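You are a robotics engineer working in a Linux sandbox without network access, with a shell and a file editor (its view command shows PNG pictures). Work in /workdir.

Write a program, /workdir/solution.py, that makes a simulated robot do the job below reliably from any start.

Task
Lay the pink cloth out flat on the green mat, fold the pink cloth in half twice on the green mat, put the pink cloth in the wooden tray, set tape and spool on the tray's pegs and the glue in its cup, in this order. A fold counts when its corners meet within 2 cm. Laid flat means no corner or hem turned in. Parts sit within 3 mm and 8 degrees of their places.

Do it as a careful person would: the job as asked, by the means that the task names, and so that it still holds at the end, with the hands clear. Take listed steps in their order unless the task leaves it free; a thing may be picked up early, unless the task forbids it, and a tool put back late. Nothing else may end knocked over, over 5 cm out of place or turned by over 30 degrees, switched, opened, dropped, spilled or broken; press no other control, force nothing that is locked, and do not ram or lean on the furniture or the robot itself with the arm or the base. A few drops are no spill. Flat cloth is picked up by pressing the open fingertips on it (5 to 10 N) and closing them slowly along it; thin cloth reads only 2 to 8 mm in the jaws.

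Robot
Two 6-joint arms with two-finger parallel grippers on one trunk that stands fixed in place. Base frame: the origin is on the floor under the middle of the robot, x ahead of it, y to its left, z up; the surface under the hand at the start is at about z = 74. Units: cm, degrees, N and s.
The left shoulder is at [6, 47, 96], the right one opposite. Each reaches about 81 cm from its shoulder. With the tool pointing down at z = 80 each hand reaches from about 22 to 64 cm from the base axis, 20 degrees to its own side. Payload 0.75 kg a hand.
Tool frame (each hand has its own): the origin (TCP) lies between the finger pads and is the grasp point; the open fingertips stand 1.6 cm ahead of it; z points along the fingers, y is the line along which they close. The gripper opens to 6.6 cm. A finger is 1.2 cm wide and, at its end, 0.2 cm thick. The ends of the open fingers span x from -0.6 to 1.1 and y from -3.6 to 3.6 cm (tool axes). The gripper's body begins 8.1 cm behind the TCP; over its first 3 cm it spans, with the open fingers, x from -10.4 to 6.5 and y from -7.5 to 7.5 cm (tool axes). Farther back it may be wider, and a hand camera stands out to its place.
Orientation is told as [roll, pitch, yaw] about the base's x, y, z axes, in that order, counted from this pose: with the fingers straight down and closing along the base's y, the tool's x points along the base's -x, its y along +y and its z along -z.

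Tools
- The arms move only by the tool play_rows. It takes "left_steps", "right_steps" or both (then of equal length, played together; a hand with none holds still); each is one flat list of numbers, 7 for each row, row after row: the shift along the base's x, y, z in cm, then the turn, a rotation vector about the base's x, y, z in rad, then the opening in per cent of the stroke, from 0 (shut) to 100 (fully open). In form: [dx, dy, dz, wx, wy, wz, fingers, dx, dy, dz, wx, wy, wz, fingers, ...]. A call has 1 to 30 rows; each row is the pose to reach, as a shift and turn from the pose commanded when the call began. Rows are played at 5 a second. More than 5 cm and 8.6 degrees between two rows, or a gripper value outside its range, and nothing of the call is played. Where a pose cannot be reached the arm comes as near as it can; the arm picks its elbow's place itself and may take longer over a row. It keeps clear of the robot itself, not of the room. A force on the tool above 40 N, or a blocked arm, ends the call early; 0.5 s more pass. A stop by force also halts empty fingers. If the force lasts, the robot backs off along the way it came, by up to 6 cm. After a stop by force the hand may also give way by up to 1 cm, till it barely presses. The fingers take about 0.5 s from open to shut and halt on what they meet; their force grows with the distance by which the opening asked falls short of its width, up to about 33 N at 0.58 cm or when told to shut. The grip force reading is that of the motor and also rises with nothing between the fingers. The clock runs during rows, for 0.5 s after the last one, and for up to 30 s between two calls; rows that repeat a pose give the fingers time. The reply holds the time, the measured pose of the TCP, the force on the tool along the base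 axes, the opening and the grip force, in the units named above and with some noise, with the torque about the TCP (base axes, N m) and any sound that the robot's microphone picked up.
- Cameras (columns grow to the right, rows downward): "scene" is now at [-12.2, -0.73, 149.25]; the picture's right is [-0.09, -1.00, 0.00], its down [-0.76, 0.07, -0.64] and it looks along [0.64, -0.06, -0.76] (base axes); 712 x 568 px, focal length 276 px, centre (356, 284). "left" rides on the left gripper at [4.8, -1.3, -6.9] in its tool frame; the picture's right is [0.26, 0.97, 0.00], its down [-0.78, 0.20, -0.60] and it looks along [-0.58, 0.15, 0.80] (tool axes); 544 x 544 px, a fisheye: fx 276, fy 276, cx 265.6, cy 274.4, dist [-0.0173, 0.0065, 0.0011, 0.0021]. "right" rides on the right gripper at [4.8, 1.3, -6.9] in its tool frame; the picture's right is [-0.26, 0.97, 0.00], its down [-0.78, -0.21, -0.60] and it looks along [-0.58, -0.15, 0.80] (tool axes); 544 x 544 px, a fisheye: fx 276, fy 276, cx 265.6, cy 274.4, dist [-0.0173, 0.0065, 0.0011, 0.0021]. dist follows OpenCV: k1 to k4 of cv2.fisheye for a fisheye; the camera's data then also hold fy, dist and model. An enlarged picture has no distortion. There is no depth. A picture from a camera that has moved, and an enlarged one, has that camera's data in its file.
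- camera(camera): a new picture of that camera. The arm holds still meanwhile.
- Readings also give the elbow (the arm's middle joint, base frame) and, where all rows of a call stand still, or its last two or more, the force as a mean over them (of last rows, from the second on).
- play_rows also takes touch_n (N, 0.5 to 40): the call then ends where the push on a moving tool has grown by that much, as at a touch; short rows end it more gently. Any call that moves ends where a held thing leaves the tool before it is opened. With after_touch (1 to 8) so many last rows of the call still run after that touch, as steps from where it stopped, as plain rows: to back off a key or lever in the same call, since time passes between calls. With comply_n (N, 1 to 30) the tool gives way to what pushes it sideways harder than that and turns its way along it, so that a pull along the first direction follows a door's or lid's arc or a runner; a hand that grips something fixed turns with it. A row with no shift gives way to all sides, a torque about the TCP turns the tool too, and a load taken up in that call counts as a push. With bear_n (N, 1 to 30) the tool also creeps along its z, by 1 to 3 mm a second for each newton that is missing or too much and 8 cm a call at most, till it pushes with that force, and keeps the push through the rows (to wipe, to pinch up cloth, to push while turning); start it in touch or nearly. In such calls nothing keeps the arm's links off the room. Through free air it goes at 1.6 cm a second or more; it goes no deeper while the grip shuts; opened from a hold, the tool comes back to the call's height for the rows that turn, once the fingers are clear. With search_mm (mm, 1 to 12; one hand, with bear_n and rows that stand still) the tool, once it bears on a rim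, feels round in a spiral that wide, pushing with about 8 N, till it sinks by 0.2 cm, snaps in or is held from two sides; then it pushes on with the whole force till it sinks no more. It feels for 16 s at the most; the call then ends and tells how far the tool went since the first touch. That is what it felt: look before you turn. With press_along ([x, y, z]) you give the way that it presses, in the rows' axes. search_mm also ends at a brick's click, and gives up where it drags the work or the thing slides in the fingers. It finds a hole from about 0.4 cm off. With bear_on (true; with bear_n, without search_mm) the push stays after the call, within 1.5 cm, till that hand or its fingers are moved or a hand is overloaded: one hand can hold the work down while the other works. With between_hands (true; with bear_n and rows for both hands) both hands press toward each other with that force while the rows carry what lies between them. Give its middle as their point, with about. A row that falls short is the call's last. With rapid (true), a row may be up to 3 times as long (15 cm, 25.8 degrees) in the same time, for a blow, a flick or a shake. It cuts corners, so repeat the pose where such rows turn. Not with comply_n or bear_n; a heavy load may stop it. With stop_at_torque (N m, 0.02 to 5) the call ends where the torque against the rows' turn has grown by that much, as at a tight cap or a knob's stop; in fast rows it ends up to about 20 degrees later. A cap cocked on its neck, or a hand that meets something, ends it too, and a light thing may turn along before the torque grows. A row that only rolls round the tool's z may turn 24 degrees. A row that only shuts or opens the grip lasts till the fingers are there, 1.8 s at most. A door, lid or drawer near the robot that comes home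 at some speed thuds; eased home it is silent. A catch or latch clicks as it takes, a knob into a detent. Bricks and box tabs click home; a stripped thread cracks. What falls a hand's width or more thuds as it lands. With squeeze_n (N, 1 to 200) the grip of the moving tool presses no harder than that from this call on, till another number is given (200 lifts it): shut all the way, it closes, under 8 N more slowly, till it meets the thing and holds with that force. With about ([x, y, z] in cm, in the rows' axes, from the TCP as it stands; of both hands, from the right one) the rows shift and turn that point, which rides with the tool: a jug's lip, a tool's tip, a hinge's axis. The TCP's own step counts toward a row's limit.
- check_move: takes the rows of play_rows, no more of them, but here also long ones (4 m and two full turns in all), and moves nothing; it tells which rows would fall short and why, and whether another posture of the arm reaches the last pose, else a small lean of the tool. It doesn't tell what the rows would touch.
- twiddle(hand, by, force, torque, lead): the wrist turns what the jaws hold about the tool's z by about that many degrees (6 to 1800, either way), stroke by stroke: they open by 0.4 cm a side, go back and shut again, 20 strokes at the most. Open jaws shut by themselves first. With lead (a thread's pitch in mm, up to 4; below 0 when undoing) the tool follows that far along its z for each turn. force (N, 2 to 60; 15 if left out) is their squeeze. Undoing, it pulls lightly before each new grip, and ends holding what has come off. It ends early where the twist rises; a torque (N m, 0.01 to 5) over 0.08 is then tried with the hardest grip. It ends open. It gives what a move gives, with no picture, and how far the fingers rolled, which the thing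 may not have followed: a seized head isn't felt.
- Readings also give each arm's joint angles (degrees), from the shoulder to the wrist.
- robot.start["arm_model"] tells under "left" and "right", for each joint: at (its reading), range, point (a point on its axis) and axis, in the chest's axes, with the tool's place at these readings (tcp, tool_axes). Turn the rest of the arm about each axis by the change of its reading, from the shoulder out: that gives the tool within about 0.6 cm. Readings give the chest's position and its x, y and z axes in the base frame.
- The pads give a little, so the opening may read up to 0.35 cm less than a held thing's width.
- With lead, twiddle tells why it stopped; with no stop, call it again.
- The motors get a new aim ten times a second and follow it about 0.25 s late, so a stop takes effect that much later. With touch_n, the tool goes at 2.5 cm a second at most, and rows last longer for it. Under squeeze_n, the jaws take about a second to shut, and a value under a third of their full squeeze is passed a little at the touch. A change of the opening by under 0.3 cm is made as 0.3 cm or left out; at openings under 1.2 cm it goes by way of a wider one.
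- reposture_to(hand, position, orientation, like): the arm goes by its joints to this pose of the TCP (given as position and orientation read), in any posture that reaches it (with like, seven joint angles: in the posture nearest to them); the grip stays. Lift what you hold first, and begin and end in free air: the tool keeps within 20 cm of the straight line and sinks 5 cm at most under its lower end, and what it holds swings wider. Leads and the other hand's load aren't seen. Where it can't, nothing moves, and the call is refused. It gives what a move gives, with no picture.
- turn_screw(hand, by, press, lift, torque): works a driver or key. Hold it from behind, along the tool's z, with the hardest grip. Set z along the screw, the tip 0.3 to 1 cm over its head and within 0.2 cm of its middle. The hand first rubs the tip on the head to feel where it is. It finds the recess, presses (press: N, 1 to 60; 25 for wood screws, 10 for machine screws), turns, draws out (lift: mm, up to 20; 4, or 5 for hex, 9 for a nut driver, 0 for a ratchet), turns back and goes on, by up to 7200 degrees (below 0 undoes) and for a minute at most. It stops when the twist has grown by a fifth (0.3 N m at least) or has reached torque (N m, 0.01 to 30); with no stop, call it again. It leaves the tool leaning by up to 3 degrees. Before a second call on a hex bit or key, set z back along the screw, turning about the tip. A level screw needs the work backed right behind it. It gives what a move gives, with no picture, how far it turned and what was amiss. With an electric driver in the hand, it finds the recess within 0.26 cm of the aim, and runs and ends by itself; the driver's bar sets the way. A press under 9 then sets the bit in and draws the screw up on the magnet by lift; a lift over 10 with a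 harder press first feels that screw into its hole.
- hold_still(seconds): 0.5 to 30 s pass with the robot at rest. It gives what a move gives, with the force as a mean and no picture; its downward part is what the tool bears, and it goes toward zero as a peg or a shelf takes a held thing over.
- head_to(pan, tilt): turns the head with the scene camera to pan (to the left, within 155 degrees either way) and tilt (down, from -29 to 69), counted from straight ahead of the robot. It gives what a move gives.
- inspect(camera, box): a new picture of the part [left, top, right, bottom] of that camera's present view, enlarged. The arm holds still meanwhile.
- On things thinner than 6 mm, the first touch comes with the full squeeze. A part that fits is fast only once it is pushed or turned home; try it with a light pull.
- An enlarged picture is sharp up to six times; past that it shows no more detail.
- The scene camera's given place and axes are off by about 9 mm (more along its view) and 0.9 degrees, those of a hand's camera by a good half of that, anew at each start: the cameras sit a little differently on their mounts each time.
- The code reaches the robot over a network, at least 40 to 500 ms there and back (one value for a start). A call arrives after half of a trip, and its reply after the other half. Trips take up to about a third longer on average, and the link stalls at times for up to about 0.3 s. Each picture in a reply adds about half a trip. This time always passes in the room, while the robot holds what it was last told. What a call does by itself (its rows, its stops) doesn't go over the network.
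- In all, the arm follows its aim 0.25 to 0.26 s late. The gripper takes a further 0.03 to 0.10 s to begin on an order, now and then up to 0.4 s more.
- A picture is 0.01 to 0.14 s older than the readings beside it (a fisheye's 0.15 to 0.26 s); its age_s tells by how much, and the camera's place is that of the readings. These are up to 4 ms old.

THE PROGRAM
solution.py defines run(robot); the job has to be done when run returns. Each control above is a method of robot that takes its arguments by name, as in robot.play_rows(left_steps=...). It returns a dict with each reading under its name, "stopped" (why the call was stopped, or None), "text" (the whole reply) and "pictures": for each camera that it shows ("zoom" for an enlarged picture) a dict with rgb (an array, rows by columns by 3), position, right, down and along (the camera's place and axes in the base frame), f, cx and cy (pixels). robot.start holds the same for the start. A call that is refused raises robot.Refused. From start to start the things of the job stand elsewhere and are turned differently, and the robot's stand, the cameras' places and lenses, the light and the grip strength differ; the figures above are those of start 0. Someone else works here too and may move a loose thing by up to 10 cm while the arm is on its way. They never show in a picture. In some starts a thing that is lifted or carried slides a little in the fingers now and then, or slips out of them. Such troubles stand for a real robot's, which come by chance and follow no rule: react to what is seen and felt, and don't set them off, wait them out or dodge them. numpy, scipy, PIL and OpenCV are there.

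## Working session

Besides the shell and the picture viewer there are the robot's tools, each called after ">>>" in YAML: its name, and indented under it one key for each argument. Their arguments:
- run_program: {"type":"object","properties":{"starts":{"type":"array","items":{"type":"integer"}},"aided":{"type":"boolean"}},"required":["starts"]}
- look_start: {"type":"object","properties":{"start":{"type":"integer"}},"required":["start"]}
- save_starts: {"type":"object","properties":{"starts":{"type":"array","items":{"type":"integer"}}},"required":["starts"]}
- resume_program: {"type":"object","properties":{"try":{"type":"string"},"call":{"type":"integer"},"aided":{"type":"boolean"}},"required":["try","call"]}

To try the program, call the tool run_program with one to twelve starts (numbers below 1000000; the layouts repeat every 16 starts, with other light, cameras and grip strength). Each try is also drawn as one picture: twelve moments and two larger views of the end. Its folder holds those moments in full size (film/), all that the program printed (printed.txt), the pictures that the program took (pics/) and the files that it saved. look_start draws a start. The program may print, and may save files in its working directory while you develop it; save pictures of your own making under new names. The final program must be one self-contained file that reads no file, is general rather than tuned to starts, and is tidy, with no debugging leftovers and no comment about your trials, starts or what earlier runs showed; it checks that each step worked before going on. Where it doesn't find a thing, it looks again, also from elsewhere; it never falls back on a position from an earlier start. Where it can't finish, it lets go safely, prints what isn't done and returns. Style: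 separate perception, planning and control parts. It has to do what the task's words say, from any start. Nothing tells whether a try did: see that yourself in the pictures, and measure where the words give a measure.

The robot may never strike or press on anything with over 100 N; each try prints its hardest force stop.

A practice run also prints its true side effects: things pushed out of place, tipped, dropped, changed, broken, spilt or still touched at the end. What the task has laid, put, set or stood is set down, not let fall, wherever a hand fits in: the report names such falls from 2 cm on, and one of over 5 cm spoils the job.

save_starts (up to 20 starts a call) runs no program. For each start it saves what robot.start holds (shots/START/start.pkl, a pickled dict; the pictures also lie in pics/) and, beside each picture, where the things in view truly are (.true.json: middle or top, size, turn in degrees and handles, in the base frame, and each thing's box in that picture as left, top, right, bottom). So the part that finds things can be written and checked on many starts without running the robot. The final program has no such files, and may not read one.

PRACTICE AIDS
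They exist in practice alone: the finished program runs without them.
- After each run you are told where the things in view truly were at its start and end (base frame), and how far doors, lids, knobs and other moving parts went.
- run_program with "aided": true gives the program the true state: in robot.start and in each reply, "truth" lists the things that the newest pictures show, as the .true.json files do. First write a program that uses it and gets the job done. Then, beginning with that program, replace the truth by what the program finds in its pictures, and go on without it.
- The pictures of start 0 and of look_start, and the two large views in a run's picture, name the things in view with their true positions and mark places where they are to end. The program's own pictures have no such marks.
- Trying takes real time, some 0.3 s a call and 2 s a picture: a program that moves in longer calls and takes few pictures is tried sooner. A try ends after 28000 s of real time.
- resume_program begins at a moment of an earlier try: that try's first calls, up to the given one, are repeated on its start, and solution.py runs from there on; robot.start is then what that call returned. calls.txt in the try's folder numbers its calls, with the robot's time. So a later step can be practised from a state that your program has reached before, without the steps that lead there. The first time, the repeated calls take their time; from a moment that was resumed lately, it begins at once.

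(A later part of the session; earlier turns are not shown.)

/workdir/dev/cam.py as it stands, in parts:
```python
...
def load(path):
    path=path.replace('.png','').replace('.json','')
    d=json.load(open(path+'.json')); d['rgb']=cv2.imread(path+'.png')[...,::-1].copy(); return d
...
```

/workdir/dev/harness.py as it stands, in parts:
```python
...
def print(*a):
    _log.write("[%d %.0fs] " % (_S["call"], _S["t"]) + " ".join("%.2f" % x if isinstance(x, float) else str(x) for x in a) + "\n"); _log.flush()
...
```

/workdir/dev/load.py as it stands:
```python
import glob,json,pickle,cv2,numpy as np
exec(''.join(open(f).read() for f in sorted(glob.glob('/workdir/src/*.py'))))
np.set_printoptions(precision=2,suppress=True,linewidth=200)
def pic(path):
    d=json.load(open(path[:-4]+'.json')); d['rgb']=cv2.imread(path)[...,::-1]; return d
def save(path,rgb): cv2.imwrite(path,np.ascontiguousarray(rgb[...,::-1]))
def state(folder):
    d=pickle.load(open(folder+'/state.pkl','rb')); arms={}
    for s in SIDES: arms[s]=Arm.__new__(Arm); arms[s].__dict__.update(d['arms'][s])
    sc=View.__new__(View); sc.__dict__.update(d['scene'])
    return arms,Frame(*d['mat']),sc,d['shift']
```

```bash
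cd /workdir; cat > dev/st1.py <<'EOF'
import sys,re,glob,numpy as np,collections
rows=[]
for d in sys.argv[1:]:
    L=open(d+'/log.txt').read().split('\n'); mouths=[]; bites={}; slid=None; stage=''
    for l in L:
        if 'STAGE' in l: stage=l.split('STAGE')[1].split()[0]; mouths=[]; bites={}
        m=re.search(r'mouth (\S+) aside (\S+) depth (\S+)',l)
        if m: mouths.append((m.group(1),m.group(2),float(m.group(3))))
        m=re.search(r'bite (left|right) \S+ cover (\S+) tail (\S+).*tipz (\S+)',l)
        if m: bites.setdefault(m.group(1),[]).append((float(m.group(2)),float(m.group(4))))
        if 'slid' in l: slid=re.findall(r"\('(.)', (-?\d+), array\(\[([^\]]*)\]",l)
        m=re.search(r' take \[(.*)\] -> (\w+) \[(\S+), (\S+)\]',l)
        if m:
            sides=re.findall(r"\('(\w+)', '(.)",m.group(1))
            tilt=re.findall(r"\]\), (-?\d+), (-?\d+),",m.group(1))
            if len(mouths)==len(sides) and sides[0][1]=='B':
                for k,(s,_) in enumerate(sides):
                    w=float(m.group(3+(s=='right')))
                    if w<2: rows.append((d[-7:],stage,s,len(sides),tilt[k][1],mouths[k],bites.get(s),[x for x in slid if x[0]==s[0]][0][1:],w))
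            mouths=[];bites={}
c=collections.Counter()
for r in rows:
    if r[4]=='33': continue
    ok=r[-1]>0.12
    c[('n%d'%r[3],'noshadow' if r[5][1] in('0.0','-0.0') else 'shadow',ok)]+=1
    if r[6]: c[('cover1 low' if r[6][0][0]<0.2 else 'cover1 ok',ok)]+=1; c[('cover2 low' if r[6][-1][0]<0.3 else 'cover2 ok',ok)]+=1
    z=float(r[7][1].replace(',',' ').split()[2]); c[('z %.1f'%(round(z/.2)*.2),ok)]+=1
    c[(r[1],r[2],ok)]+=1
for k in sorted(c,key=str): print(k,c[k])
EOF
python3 dev/st1.py runs/145_start*; python3 - <<'EOF'
import json,glob
f=sorted(glob.glob('/workdir/shots/0/pics/*scene*.true.json'))
print([t for t in json.load(open(f[0])) if 'cloth' in t['name']] if f else None)
EOF
grep -h "folded? 1" runs/14[15]_start*/log.txt | sed 's/cover.*TRUE/TRUE/' | head -50
```

```text
('cover1 low', False) 15
('cover1 low', True) 29
('cover1 ok', False) 1
('cover1 ok', True) 57
('cover2 low', False) 15
('cover2 low', True) 15
('cover2 ok', False) 1
('cover2 ok', True) 71
('find_diagonal', 'left', False) 1
('find_diagonal', 'left', True) 13
('find_diagonal', 'right', True) 3
('find_end', 'left', True) 6
('find_end', 'right', True) 12
('fold_once', 'left', False) 2
('fold_once', 'left', True) 10
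('fold_once', 'right', True) 10
('lay_from_end', 'left', False) 6
('lay_from_end', 'left', True) 37
('lay_from_end', 'right', False) 8
('lay_from_end', 'right', True) 29
('n1', 'noshadow', False) 1
('n1', 'noshadow', True) 9
('n1', 'shadow', False) 2
('n1', 'shadow', True) 45
('n2', 'noshadow', False) 10
('n2', 'noshadow', True) 10
('n2', 'shadow', False) 6
('n2', 'shadow', True) 76
('trail', 'left', False) 1
('trail', 'left', True) 4
('trail', 'right', False) 1
('trail', 'right', True) 16
('z 0.0', False) 1
('z 0.0', True) 3
('z 0.2', False) 3
('z 0.2', True) 45
('z 0.4', False) 8
('z 0.4', True) 58
('z 0.6', False) 6
('z 0.6', True) 30
('z 0.8', False) 1
('z 0.8', True) 3
('z 1.0', True) 1
[239 616s]   folded? 1 flaw 0.40 rough 0.02 TRUE gap 1.8 far-near L [ 0.1 -0.2 -0.2] R [ 0.9 -0.7 -1.4]
[246 638s]   folded? 1 flaw 0.70 rough 0.01 TRUE gap 1.7 far-near L [ 0.3  0.1 -0.1] R [ 0.7  0.6 -1.4]
[264 681s]   folded? 1 flaw 0.75 rough 0.02 TRUE gap 1.7 far-near L [ 0.3  0.  -0.1] R [ 0.9  0.6 -1.3]
[267 658s]   folded? 1 flaw 0.55 rough 0.04 TRUE gap 2.2 far-near L [ 2.1  0.  -0.5] R [-0.5  0.6  0. ]
[274 678s]   folded? 1 flaw 0.41 rough 0.02 TRUE gap 1.9 far-near L [-0.1  1.9 -0.4] R [-0.5 -0.6  0. ]
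[333 806s]   folded? 1 flaw 0.39 rough 0.00 TRUE gap 1.6 far-near L [ 0.3  0.8 -1.4] R [0.9 0.5 0.1]
[340 827s]   folded? 1 flaw 0.68 rough 0.00 TRUE gap 1.6 far-near L [-0.6  0.4 -1.4] R [-0.3  0.6  0. ]
[363 871s]   folded? 1 flaw 0.38 rough 0.00 TRUE gap 1.3 far-near L [ 0.1  0.6 -1.2] R [-0.2  0.5  0.1]
[370 888s]   folded? 1 flaw 0.34 rough 0.00 TRUE gap 1.2 far-near L [-0.2  0.5 -1.1] R [-0.2  0.5  0. ]
[381 918s]   folded? 1 flaw 0.90 rough 0.01 TRUE gap 1.4 far-near L [ 0.4  0.6 -1.2] R [0.1 0.3 0. ]
[404 966s]   folded? 1 flaw 0.69 rough 0.02 TRUE gap 1.4 far-near L [-0.4  0.8 -1.1] R [ 0.6  0.  -0.1]
[411 983s]   folded? 1 flaw 0.55 rough 0.01 TRUE gap 1.1 far-near L [-0.3  0.7 -0.8] R [ 0.5  0.  -0.1]
[153 372s]   folded? 1 flaw 0.47 rough 0.02 TRUE gap 1.9 far-near L [0.2 0.2 0. ] R [ 1.5  0.  -1.2]
[160 393s]   folded? 1 flaw 0.40 rough 0.01 TRUE gap 1.7 far-near L [-0.2  0.3 -0.1] R [ 0.3  1.3 -1.1]
[208 498s]   folded? 1 flaw 0.87 rough 0.02 TRUE gap 1.9 far-near L [ 0.7 -0.2 -0.6] R [-0.3 -1.3  1.4]
[215 520s]   folded? 1 flaw 0.50 rough 0.02 TRUE gap 2.0 far-near L [ 0.5  0.7 -0.4] R [ 1.2 -0.7  1.5]
[126 293s]   folded? 1 flaw 0.56 rough 0.01 TRUE gap 1.5 far-near L [ 1.1 -0.7 -0.8] R [-0.8 -0.1 -0.4]
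[133 314s]   folded? 1 flaw 0.68 rough 0.01 TRUE gap 1.6 far-near L [ 0.9  1.1 -0.7] R [ 0.3 -1.3  0. ]
[202 483s]   folded? 1 flaw 0.52 rough 0.01 TRUE gap 2.5 far-near L [-0.3  0.6  0. ] R [ 2.3  0.  -0.9]
[209 504s]   folded? 1 flaw 0.63 rough 0.00 TRUE gap 2.4 far-near L [-0.6 -0.3  0. ] R [ 0.4  2.2 -0.9]
[164 357s]   folded? 1 flaw 0.38 rough 0.03 TRUE gap 2.6 far-near L [-0.3  0.7  0.2] R [ 1.7 -0.3 -1.9]
[171 380s]   folded? 1 flaw 0.41 rough 0.02 TRUE gap 2.5 far-near L [-0.7 -0.2  0.2] R [ 0.4  1.6 -1.9]
[197 428s]   folded? 1 flaw 1.77 rough 0.06 TRUE gap 2.4 far-near L [-0.2  0.   0. ] R [ 0.4  1.7 -1.7]
[345 744s]   folded? 1 flaw 0.78 rough 0.04 TRUE gap 2.1 far-near L [-1.9 -0.2 -0.4] R [2.1 0.3 0. ]
[352 764s]   folded? 1 flaw 1.01 rough 0.03 TRUE gap 2.0 far-near L [ 0.2 -1.8 -0.5] R [-0.3  2.   0. ]
[156 301s]   folded? 1 flaw 0.23 rough 0.02 TRUE gap 0.8 far-near L [ 0.3 -0.3 -0.1] R [ 0.8  0.2 -0.1]
[163 322s]   folded? 1 flaw 0.61 rough 0.00 TRUE gap 0.7 far-near L [0.6 0.3 0.1] R [ 0.2  0.7 -0.1]
[166 337s]   folded? 1 flaw 0.39 rough 0.02 TRUE gap 1.1 far-near L [ 0.5  0.9 -0.1] R [ 1.  -0.5 -0.1]
[173 358s]   folded? 1 flaw 1.00 rough 0.02 TRUE gap 1.1 far-near L [-0.9  0.5  0. ] R [ 0.   1.1 -0.1]
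[192 394s]   folded? 1 flaw 1.22 rough 0.02 TRUE gap 3.0 far-near L [1.8 2.4 0.4] R [-0.1  0.7  0. ]
[207 456s]   folded? 1 flaw 0.50 rough 0.01 TRUE gap 0.8 far-near L [ 0.4  0.  -0.7] R [0.6 0.3 0.1]
[214 478s]   folded? 1 flaw 0.52 rough 0.01 TRUE gap 0.9 far-near L [ 0.1  0.5 -0.7] R [-0.1  0.6  0. ]
[240 529s]   folded? 1 flaw 1.86 rough 0.05 TRUE gap 0.7 far-near L [ 0.4  0.5 -0.3] R [0.1 0.5 0. ]
[144 282s]   folded? 1 flaw 0.78 rough 0.06 TRUE gap 0.9 far-near L [ 0.3  0.6 -0.1] R [ 0.7  0.5 -0.1]
[151 304s]   folded? 1 flaw 0.69 rough 0.02 TRUE gap 0.6 far-near L [-0.5  0.3 -0.1] R [-0.2  0.1 -0.1]
[323 640s]   folded? 1 flaw 0.40 rough 0.04 TRUE gap 1.1 far-near L [-0.4  1.   0.3] R [ 0.3 -0.2 -0.1]
[330 661s]   folded? 1 flaw 0.52 rough 0.02 TRUE gap 1.0 far-near L [-0.9 -0.1  0.3] R [ 0.3  0.3 -0.1]
[356 706s]   folded? 1 flaw 2.11 rough 0.08 TRUE gap 1.3 far-near L [-0.9 -0.9  0. ] R [ 0.3  0.3 -0.1]
[310 630s]   folded? 1 flaw 0.58 rough 0.02 TRUE gap 1.6 far-near L [-0.4  0.3 -0.1] R [ 1.3  0.5 -0.7]
[317 650s]   folded? 1 flaw 0.49 rough 0.01 TRUE gap 1.5 far-near L [-0.3 -0.2  0. ] R [-0.2  1.3 -0.8]
[348 697s]   folded? 1 flaw 0.80 rough 0.03 TRUE gap 1.2 far-near L [ 0.2  0.4 -0.1] R [ 0.6  0.6 -0.8]
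[379 742s]   folded? 1 flaw 1.14 rough 0.04 TRUE gap 1.1 far-near L [0.3 0.4 0. ] R [ 0.7  0.5 -0.7]
[392 816s]   folded? 1 flaw 0.58 rough 0.04 TRUE gap 1.8 far-near L [ 0.7  0.3 -0.1] R [-0.7 -1.7  0. ]
[399 838s]   folded? 1 flaw 0.71 rough 0.05 TRUE gap 2.0 far-near L [-0.3  0.8 -0.1] R [ 1.7 -1.   0. ]
[430 891s]   folded? 1 flaw 0.76 rough 0.04 TRUE gap 2.0 far-near L [0.8 1.3 0.1] R [ 1.7 -1.1  0. ]
[463 955s]   folded? 1 flaw 1.26 rough 0.05 TRUE gap 2.0 far-near L [-0.4 -0.1 -0.1] R [ 1.8 -0.8  0. ]
[232 483s]   folded? 1 flaw 0.37 rough 0.01 TRUE gap 0.9 far-near L [ 0.7 -0.4  0.2] R [ 0.5  0.2 -0.7]
[239 504s]   folded? 1 flaw 0.49 rough 0.01 TRUE gap 0.9 far-near L [0.5 0.7 0.2] R [-0.1  0.4 -0.6]
[269 552s]   folded? 1 flaw 2.13 rough 0.04 TRUE gap 1.2 far-near L [0.9 0.7 0.2] R [ 0.3  0.2 -0.4]Traceback (most recent call last):
  File "<stdin>", line 3, in <module>
TypeError: string indices must be integers, not 'str'
```

```bash
cd /workdir; grep -h "mouth\|bite\|took\|folded?\|overhangs\|HELD\|gathered\|slid\|corner" runs/158_start2/log.txt runs/159_start2/log.txt | cut -c1-220; cat dev/mock.py | head -80
```

```text
[8 317s]    gathered left d003_gathered_l.jpg [ 0.42 -0.73  0.27] 2.79
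[11 324s]      mouth d004_mouth.jpg aside 2.4 depth 0.2
[13 330s]      slid [('l', -44, array([-0.1 ,  0.01,  0.3 ]))]
[14 330s]      bite left d005_bite.jpg cover 0.1 tail 6.7 true tail 6.2 out 1.6 z 0.1 tipz 0.31 want 2.30
[16 333s]      bite left d006_bite.jpg cover 1.4 tail 2.4 true tail 1.8 out 1.7 z 1.4 tipz 0.60 want 2.30
[18 335s]   took left True 0.21
[25 350s]    gathered right d008_gathered_r.jpg [0.81 0.56 0.03] 0.77
[29 358s]      mouth d009_mouth.jpg aside -0.3 depth -0.8
[31 362s]      slid [('r', 33, array([ 0.03, -0.22,  0.44]))]
[32 362s]      bite right d010_bite.jpg cover 0.1 tail 5.4 true tail 5.3 out -13.4 z 2.3 tipz 0.44 want 2.00
[34 364s]      bite right d011_bite.jpg cover 0.5 tail 3.5 true tail 1.9 out -12.8 z 2.3 tipz 0.64 want 2.00
[37 368s]   took right True 0.21
[38 368s]   overhangs [array([2.72, 1.62]), array([2.2 , 0.85])]
[39 368s]   HELD shut d012_shut.jpg corner-tips [-1.9  1.8  0.9] [-1.3  1.8  1. ] tips [32.6  3.1  1.3] [30.1 -7.7  1.1] far [64.6  2.5  0. ] [64.2  2.9  0.1] [0.21, 0.21]
[43 377s]    corner d014_corner.jpg moved [-0.1   1.32] err [ 0.54 -0.43]
[44 377s]    corner d015_corner.jpg moved [1.27 0.98] err [  1.72 -13.69]
[47 381s]   HELD down  corner-tips [2.1 0.7 1.5] [1.2 1.1 1.3] tips [52.7  2.   1.8] [ 52.3 -11.5   1.7] far [54.5  4.   0. ] [54.1  4.3  0.1] [0.2, 0.21]
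[54 393s]   folded? 2 flaw 1.03 rough 0.00 cover 0.252 sides [18.13 17.82 17.05 17.57] diag [25.13 24.76] dents [0.13 0.17 0.06 0.19] cham [0.85 0.61 0.38 0.23] ext 13.9 mid [46.06 -4.61] TRUE gap 1.2 far-near L [0.2 0.2
[8 318s]    gathered left d003_gathered_l.jpg [ 0.55 -0.76  0.26] 2.86
[11 325s]      mouth d004_mouth.jpg aside 2.1 depth 0.4
[13 331s]      slid [('l', -45, array([-0.2 , -0.19,  0.38]))]
[14 331s]      bite left d005_bite.jpg cover 0.5 tail 7.5 true tail 7.0 out 2.3 z 0.1 tipz 0.39 want 2.30
[16 333s]      bite left d006_bite.jpg cover 1.6 tail 2.5 true tail 2.3 out 1.7 z 1.3 tipz 0.43 want 2.30
[18 336s]   took left True 0.21
[25 351s]    gathered right d008_gathered_r.jpg [0.89 0.72 0.1 ] 0.31
[30 360s]      mouth d009_mouth.jpg aside -0.0 depth -1.0
[32 366s]      slid [('r', 32, array([ 0.02, -0.11,  0.49]))]
[33 366s]      bite right d010_bite.jpg cover 0.1 tail 5.3 true tail 5.1 out -13.5 z 2.2 tipz 0.49 want 2.00
[35 368s]      bite right d011_bite.jpg cover 0.1 tail 2.9 true tail 1.8 out -13.4 z 2.1 tipz 0.48 want 2.00
[38 376s]   took right True 0.22
[39 376s]   overhangs [array([3.28, 2.18]), array([2.37, 1.1 ])]
[40 376s]   HELD shut d012_shut.jpg corner-tips [-2.3  2.5  0.9] [-2.1  2.2  0.9] tips [32.6  2.8  1.2] [29.9 -8.1  1. ] far [63.9  2.4  0. ] [63.4  2.6  0.1] [0.21, 0.22]
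[44 385s]    corner d014_corner.jpg moved [ 0.18 -1.22] err [ 0.08 -0.27]
[45 385s]    corner d015_corner.jpg moved [0.39 0.92] err [ -2.67 -16.08]
[48 388s]   HELD down  corner-tips [2.3 0.6 2.1] [1.9 0.8 1.6] tips [52.5  1.1  1.7] [ 51.4 -11.1   1.7] far [55.6  3.3  0. ] [55.4  3.3  0.1] [0.21, 0.27]
[55 401s]   folded? 2 flaw 1.42 rough 0.02 cover 0.252 sides [18.52 17.88 17.24 17.  ] diag [24.49 25.44] dents [0.08 0.24 0.14 0.32] cham [1.13 0.68 0.4  0.36] ext 15.3 mid [46.31 -4.07] TRUE gap 1.7 far-near L [-0.5  1
exec(open('/workdir/dev/load.py').read())
class Mock:
    """Perfect arms and a flat polygon for cloth."""
    class Refused(Exception): pass
    def __init__(s, n):
        s.start=pickle.load(open(f'/workdir/shots/{n}/start.pkl','rb')); s.arms={h:Arm(h,s.start) for h in SIDES}
        s.pose={h:s.arms[h].read_pose(s.start) for h in SIDES}; s.w={h:6.6 for h in SIDES}; s.t=0; s.poly=None; s.worst={}; s.taut=29
    def reply(s):
        r={'stopped':None,'t':s.t,'text':''}
        for h in SIDES:
            p,R=s.pose[h]; r[h+'_position']=p; r[h+'_orientation']=Rotation.from_matrix(R@TOOL_DOWN).as_euler('xyz',degrees=True); r[h+'_width']=max(s.w[h],0.2); r[h+'_wrist_force']=[0,0,0]; r[h+'_joint angles']=[0,0,0,0,0,90,0]
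        return r
    def hold_still(s,seconds): return s.reply()
    def play_rows(s,left_steps=None,right_steps=None,bear_n=None,press_along=None,**k):
        for h,rows in (('left',left_steps),('right',right_steps)):
            if rows is None: continue
            rows=np.reshape(rows,(-1,7)); assert len(rows)<=30; p0,R0=s.pose[h]; a=s.arms[h]
            for r in rows:
                p,R=p0+r[:3],turn_by(r[3:6])@R0; assert norm(p-s.pose[h][0])<=5 and norm(turn_vector(R@s.pose[h][1].T))<=np.radians(8.6) and 0<=r[6]<=100
                q=a.inverse(p,R); miss=norm(a.forward(q)[0]-p); q=np.degrees(q)
                if miss>0.5 or abs(q[4])>120 or q[4]<3 or abs(q[3])>100 or q[1]<-20 or q[1]>100: s.worst[(h,*np.round(p/5)*5)]=(round(miss,1),q.round())
                s.pose[h]=(p,R); s.w[h]=r[6]*.066
            if press_along is not None and press_along[1]:
                d=norm(s.pose['left'][0]-s.pose['right'][0]); s.pose[h]=(s.pose[h][0]+np.array(press_along)*np.clip(s.taut-d,0,4.5),s.pose[h][1])
        s.t+=len(left_steps or right_steps)/7*.2+.7
        return s.reply()
    def render(s,d):
        v=View(d); h,w=v.rgb.shape[:2]; g=v.on_level(np.mgrid[:w,:h].T,CLOTH_Z)
        m=cv2.fillPoly(np.zeros((1200,2000),np.uint8),[((np.array(s.poly)+[0,100])*10).round().astype(int)[:,::-1]],1)
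        m=cv2.remap(m,(g[...,1]*10+1000).astype(np.float32),(g[...,0]*10).astype(np.float32),0)
        return dict(d,rgb=np.where(m[...,None]>0,[240,120,150],[90,90,90]).astype(np.uint8))
    def camera(s,camera):
        d=dict(s.start['pictures'][camera])
        if camera!='scene':
            a=s.arms[camera]; p,R=s.pose[camera]; C=R@a.mount_R; d.update(position=p+R@a.mount_p,right=C[:,0],down=C[:,1],along=C[:,2])
        return {'pictures':{camera:s.render(d)}}
    def inspect(s,camera,box): return {'pictures':{'zoom':s.camera(camera)['pictures'][camera]}}
def mock_rig(n):
    m=Mock(n); rig=Rig(m); rig.mat=find_mat(rig.scene); rig.tray=Frame(rig.mat.to_base([7,-37]),rig.mat.yaw); rig.standing={p:at(rig.mat.to_base([-19,y]),74) for p,y in zip(PARTS,(-30,-37,-45))}; rig.survey=lambda: None; rig.park(*SIDES); return m,rig
def square(c,h=17.5,hy=None): return [[c[0]+i*h,c[1]+j*(hy or h)] for i,j in ((1,1),(-1,1),(-1,-1),(1,-1))]
```

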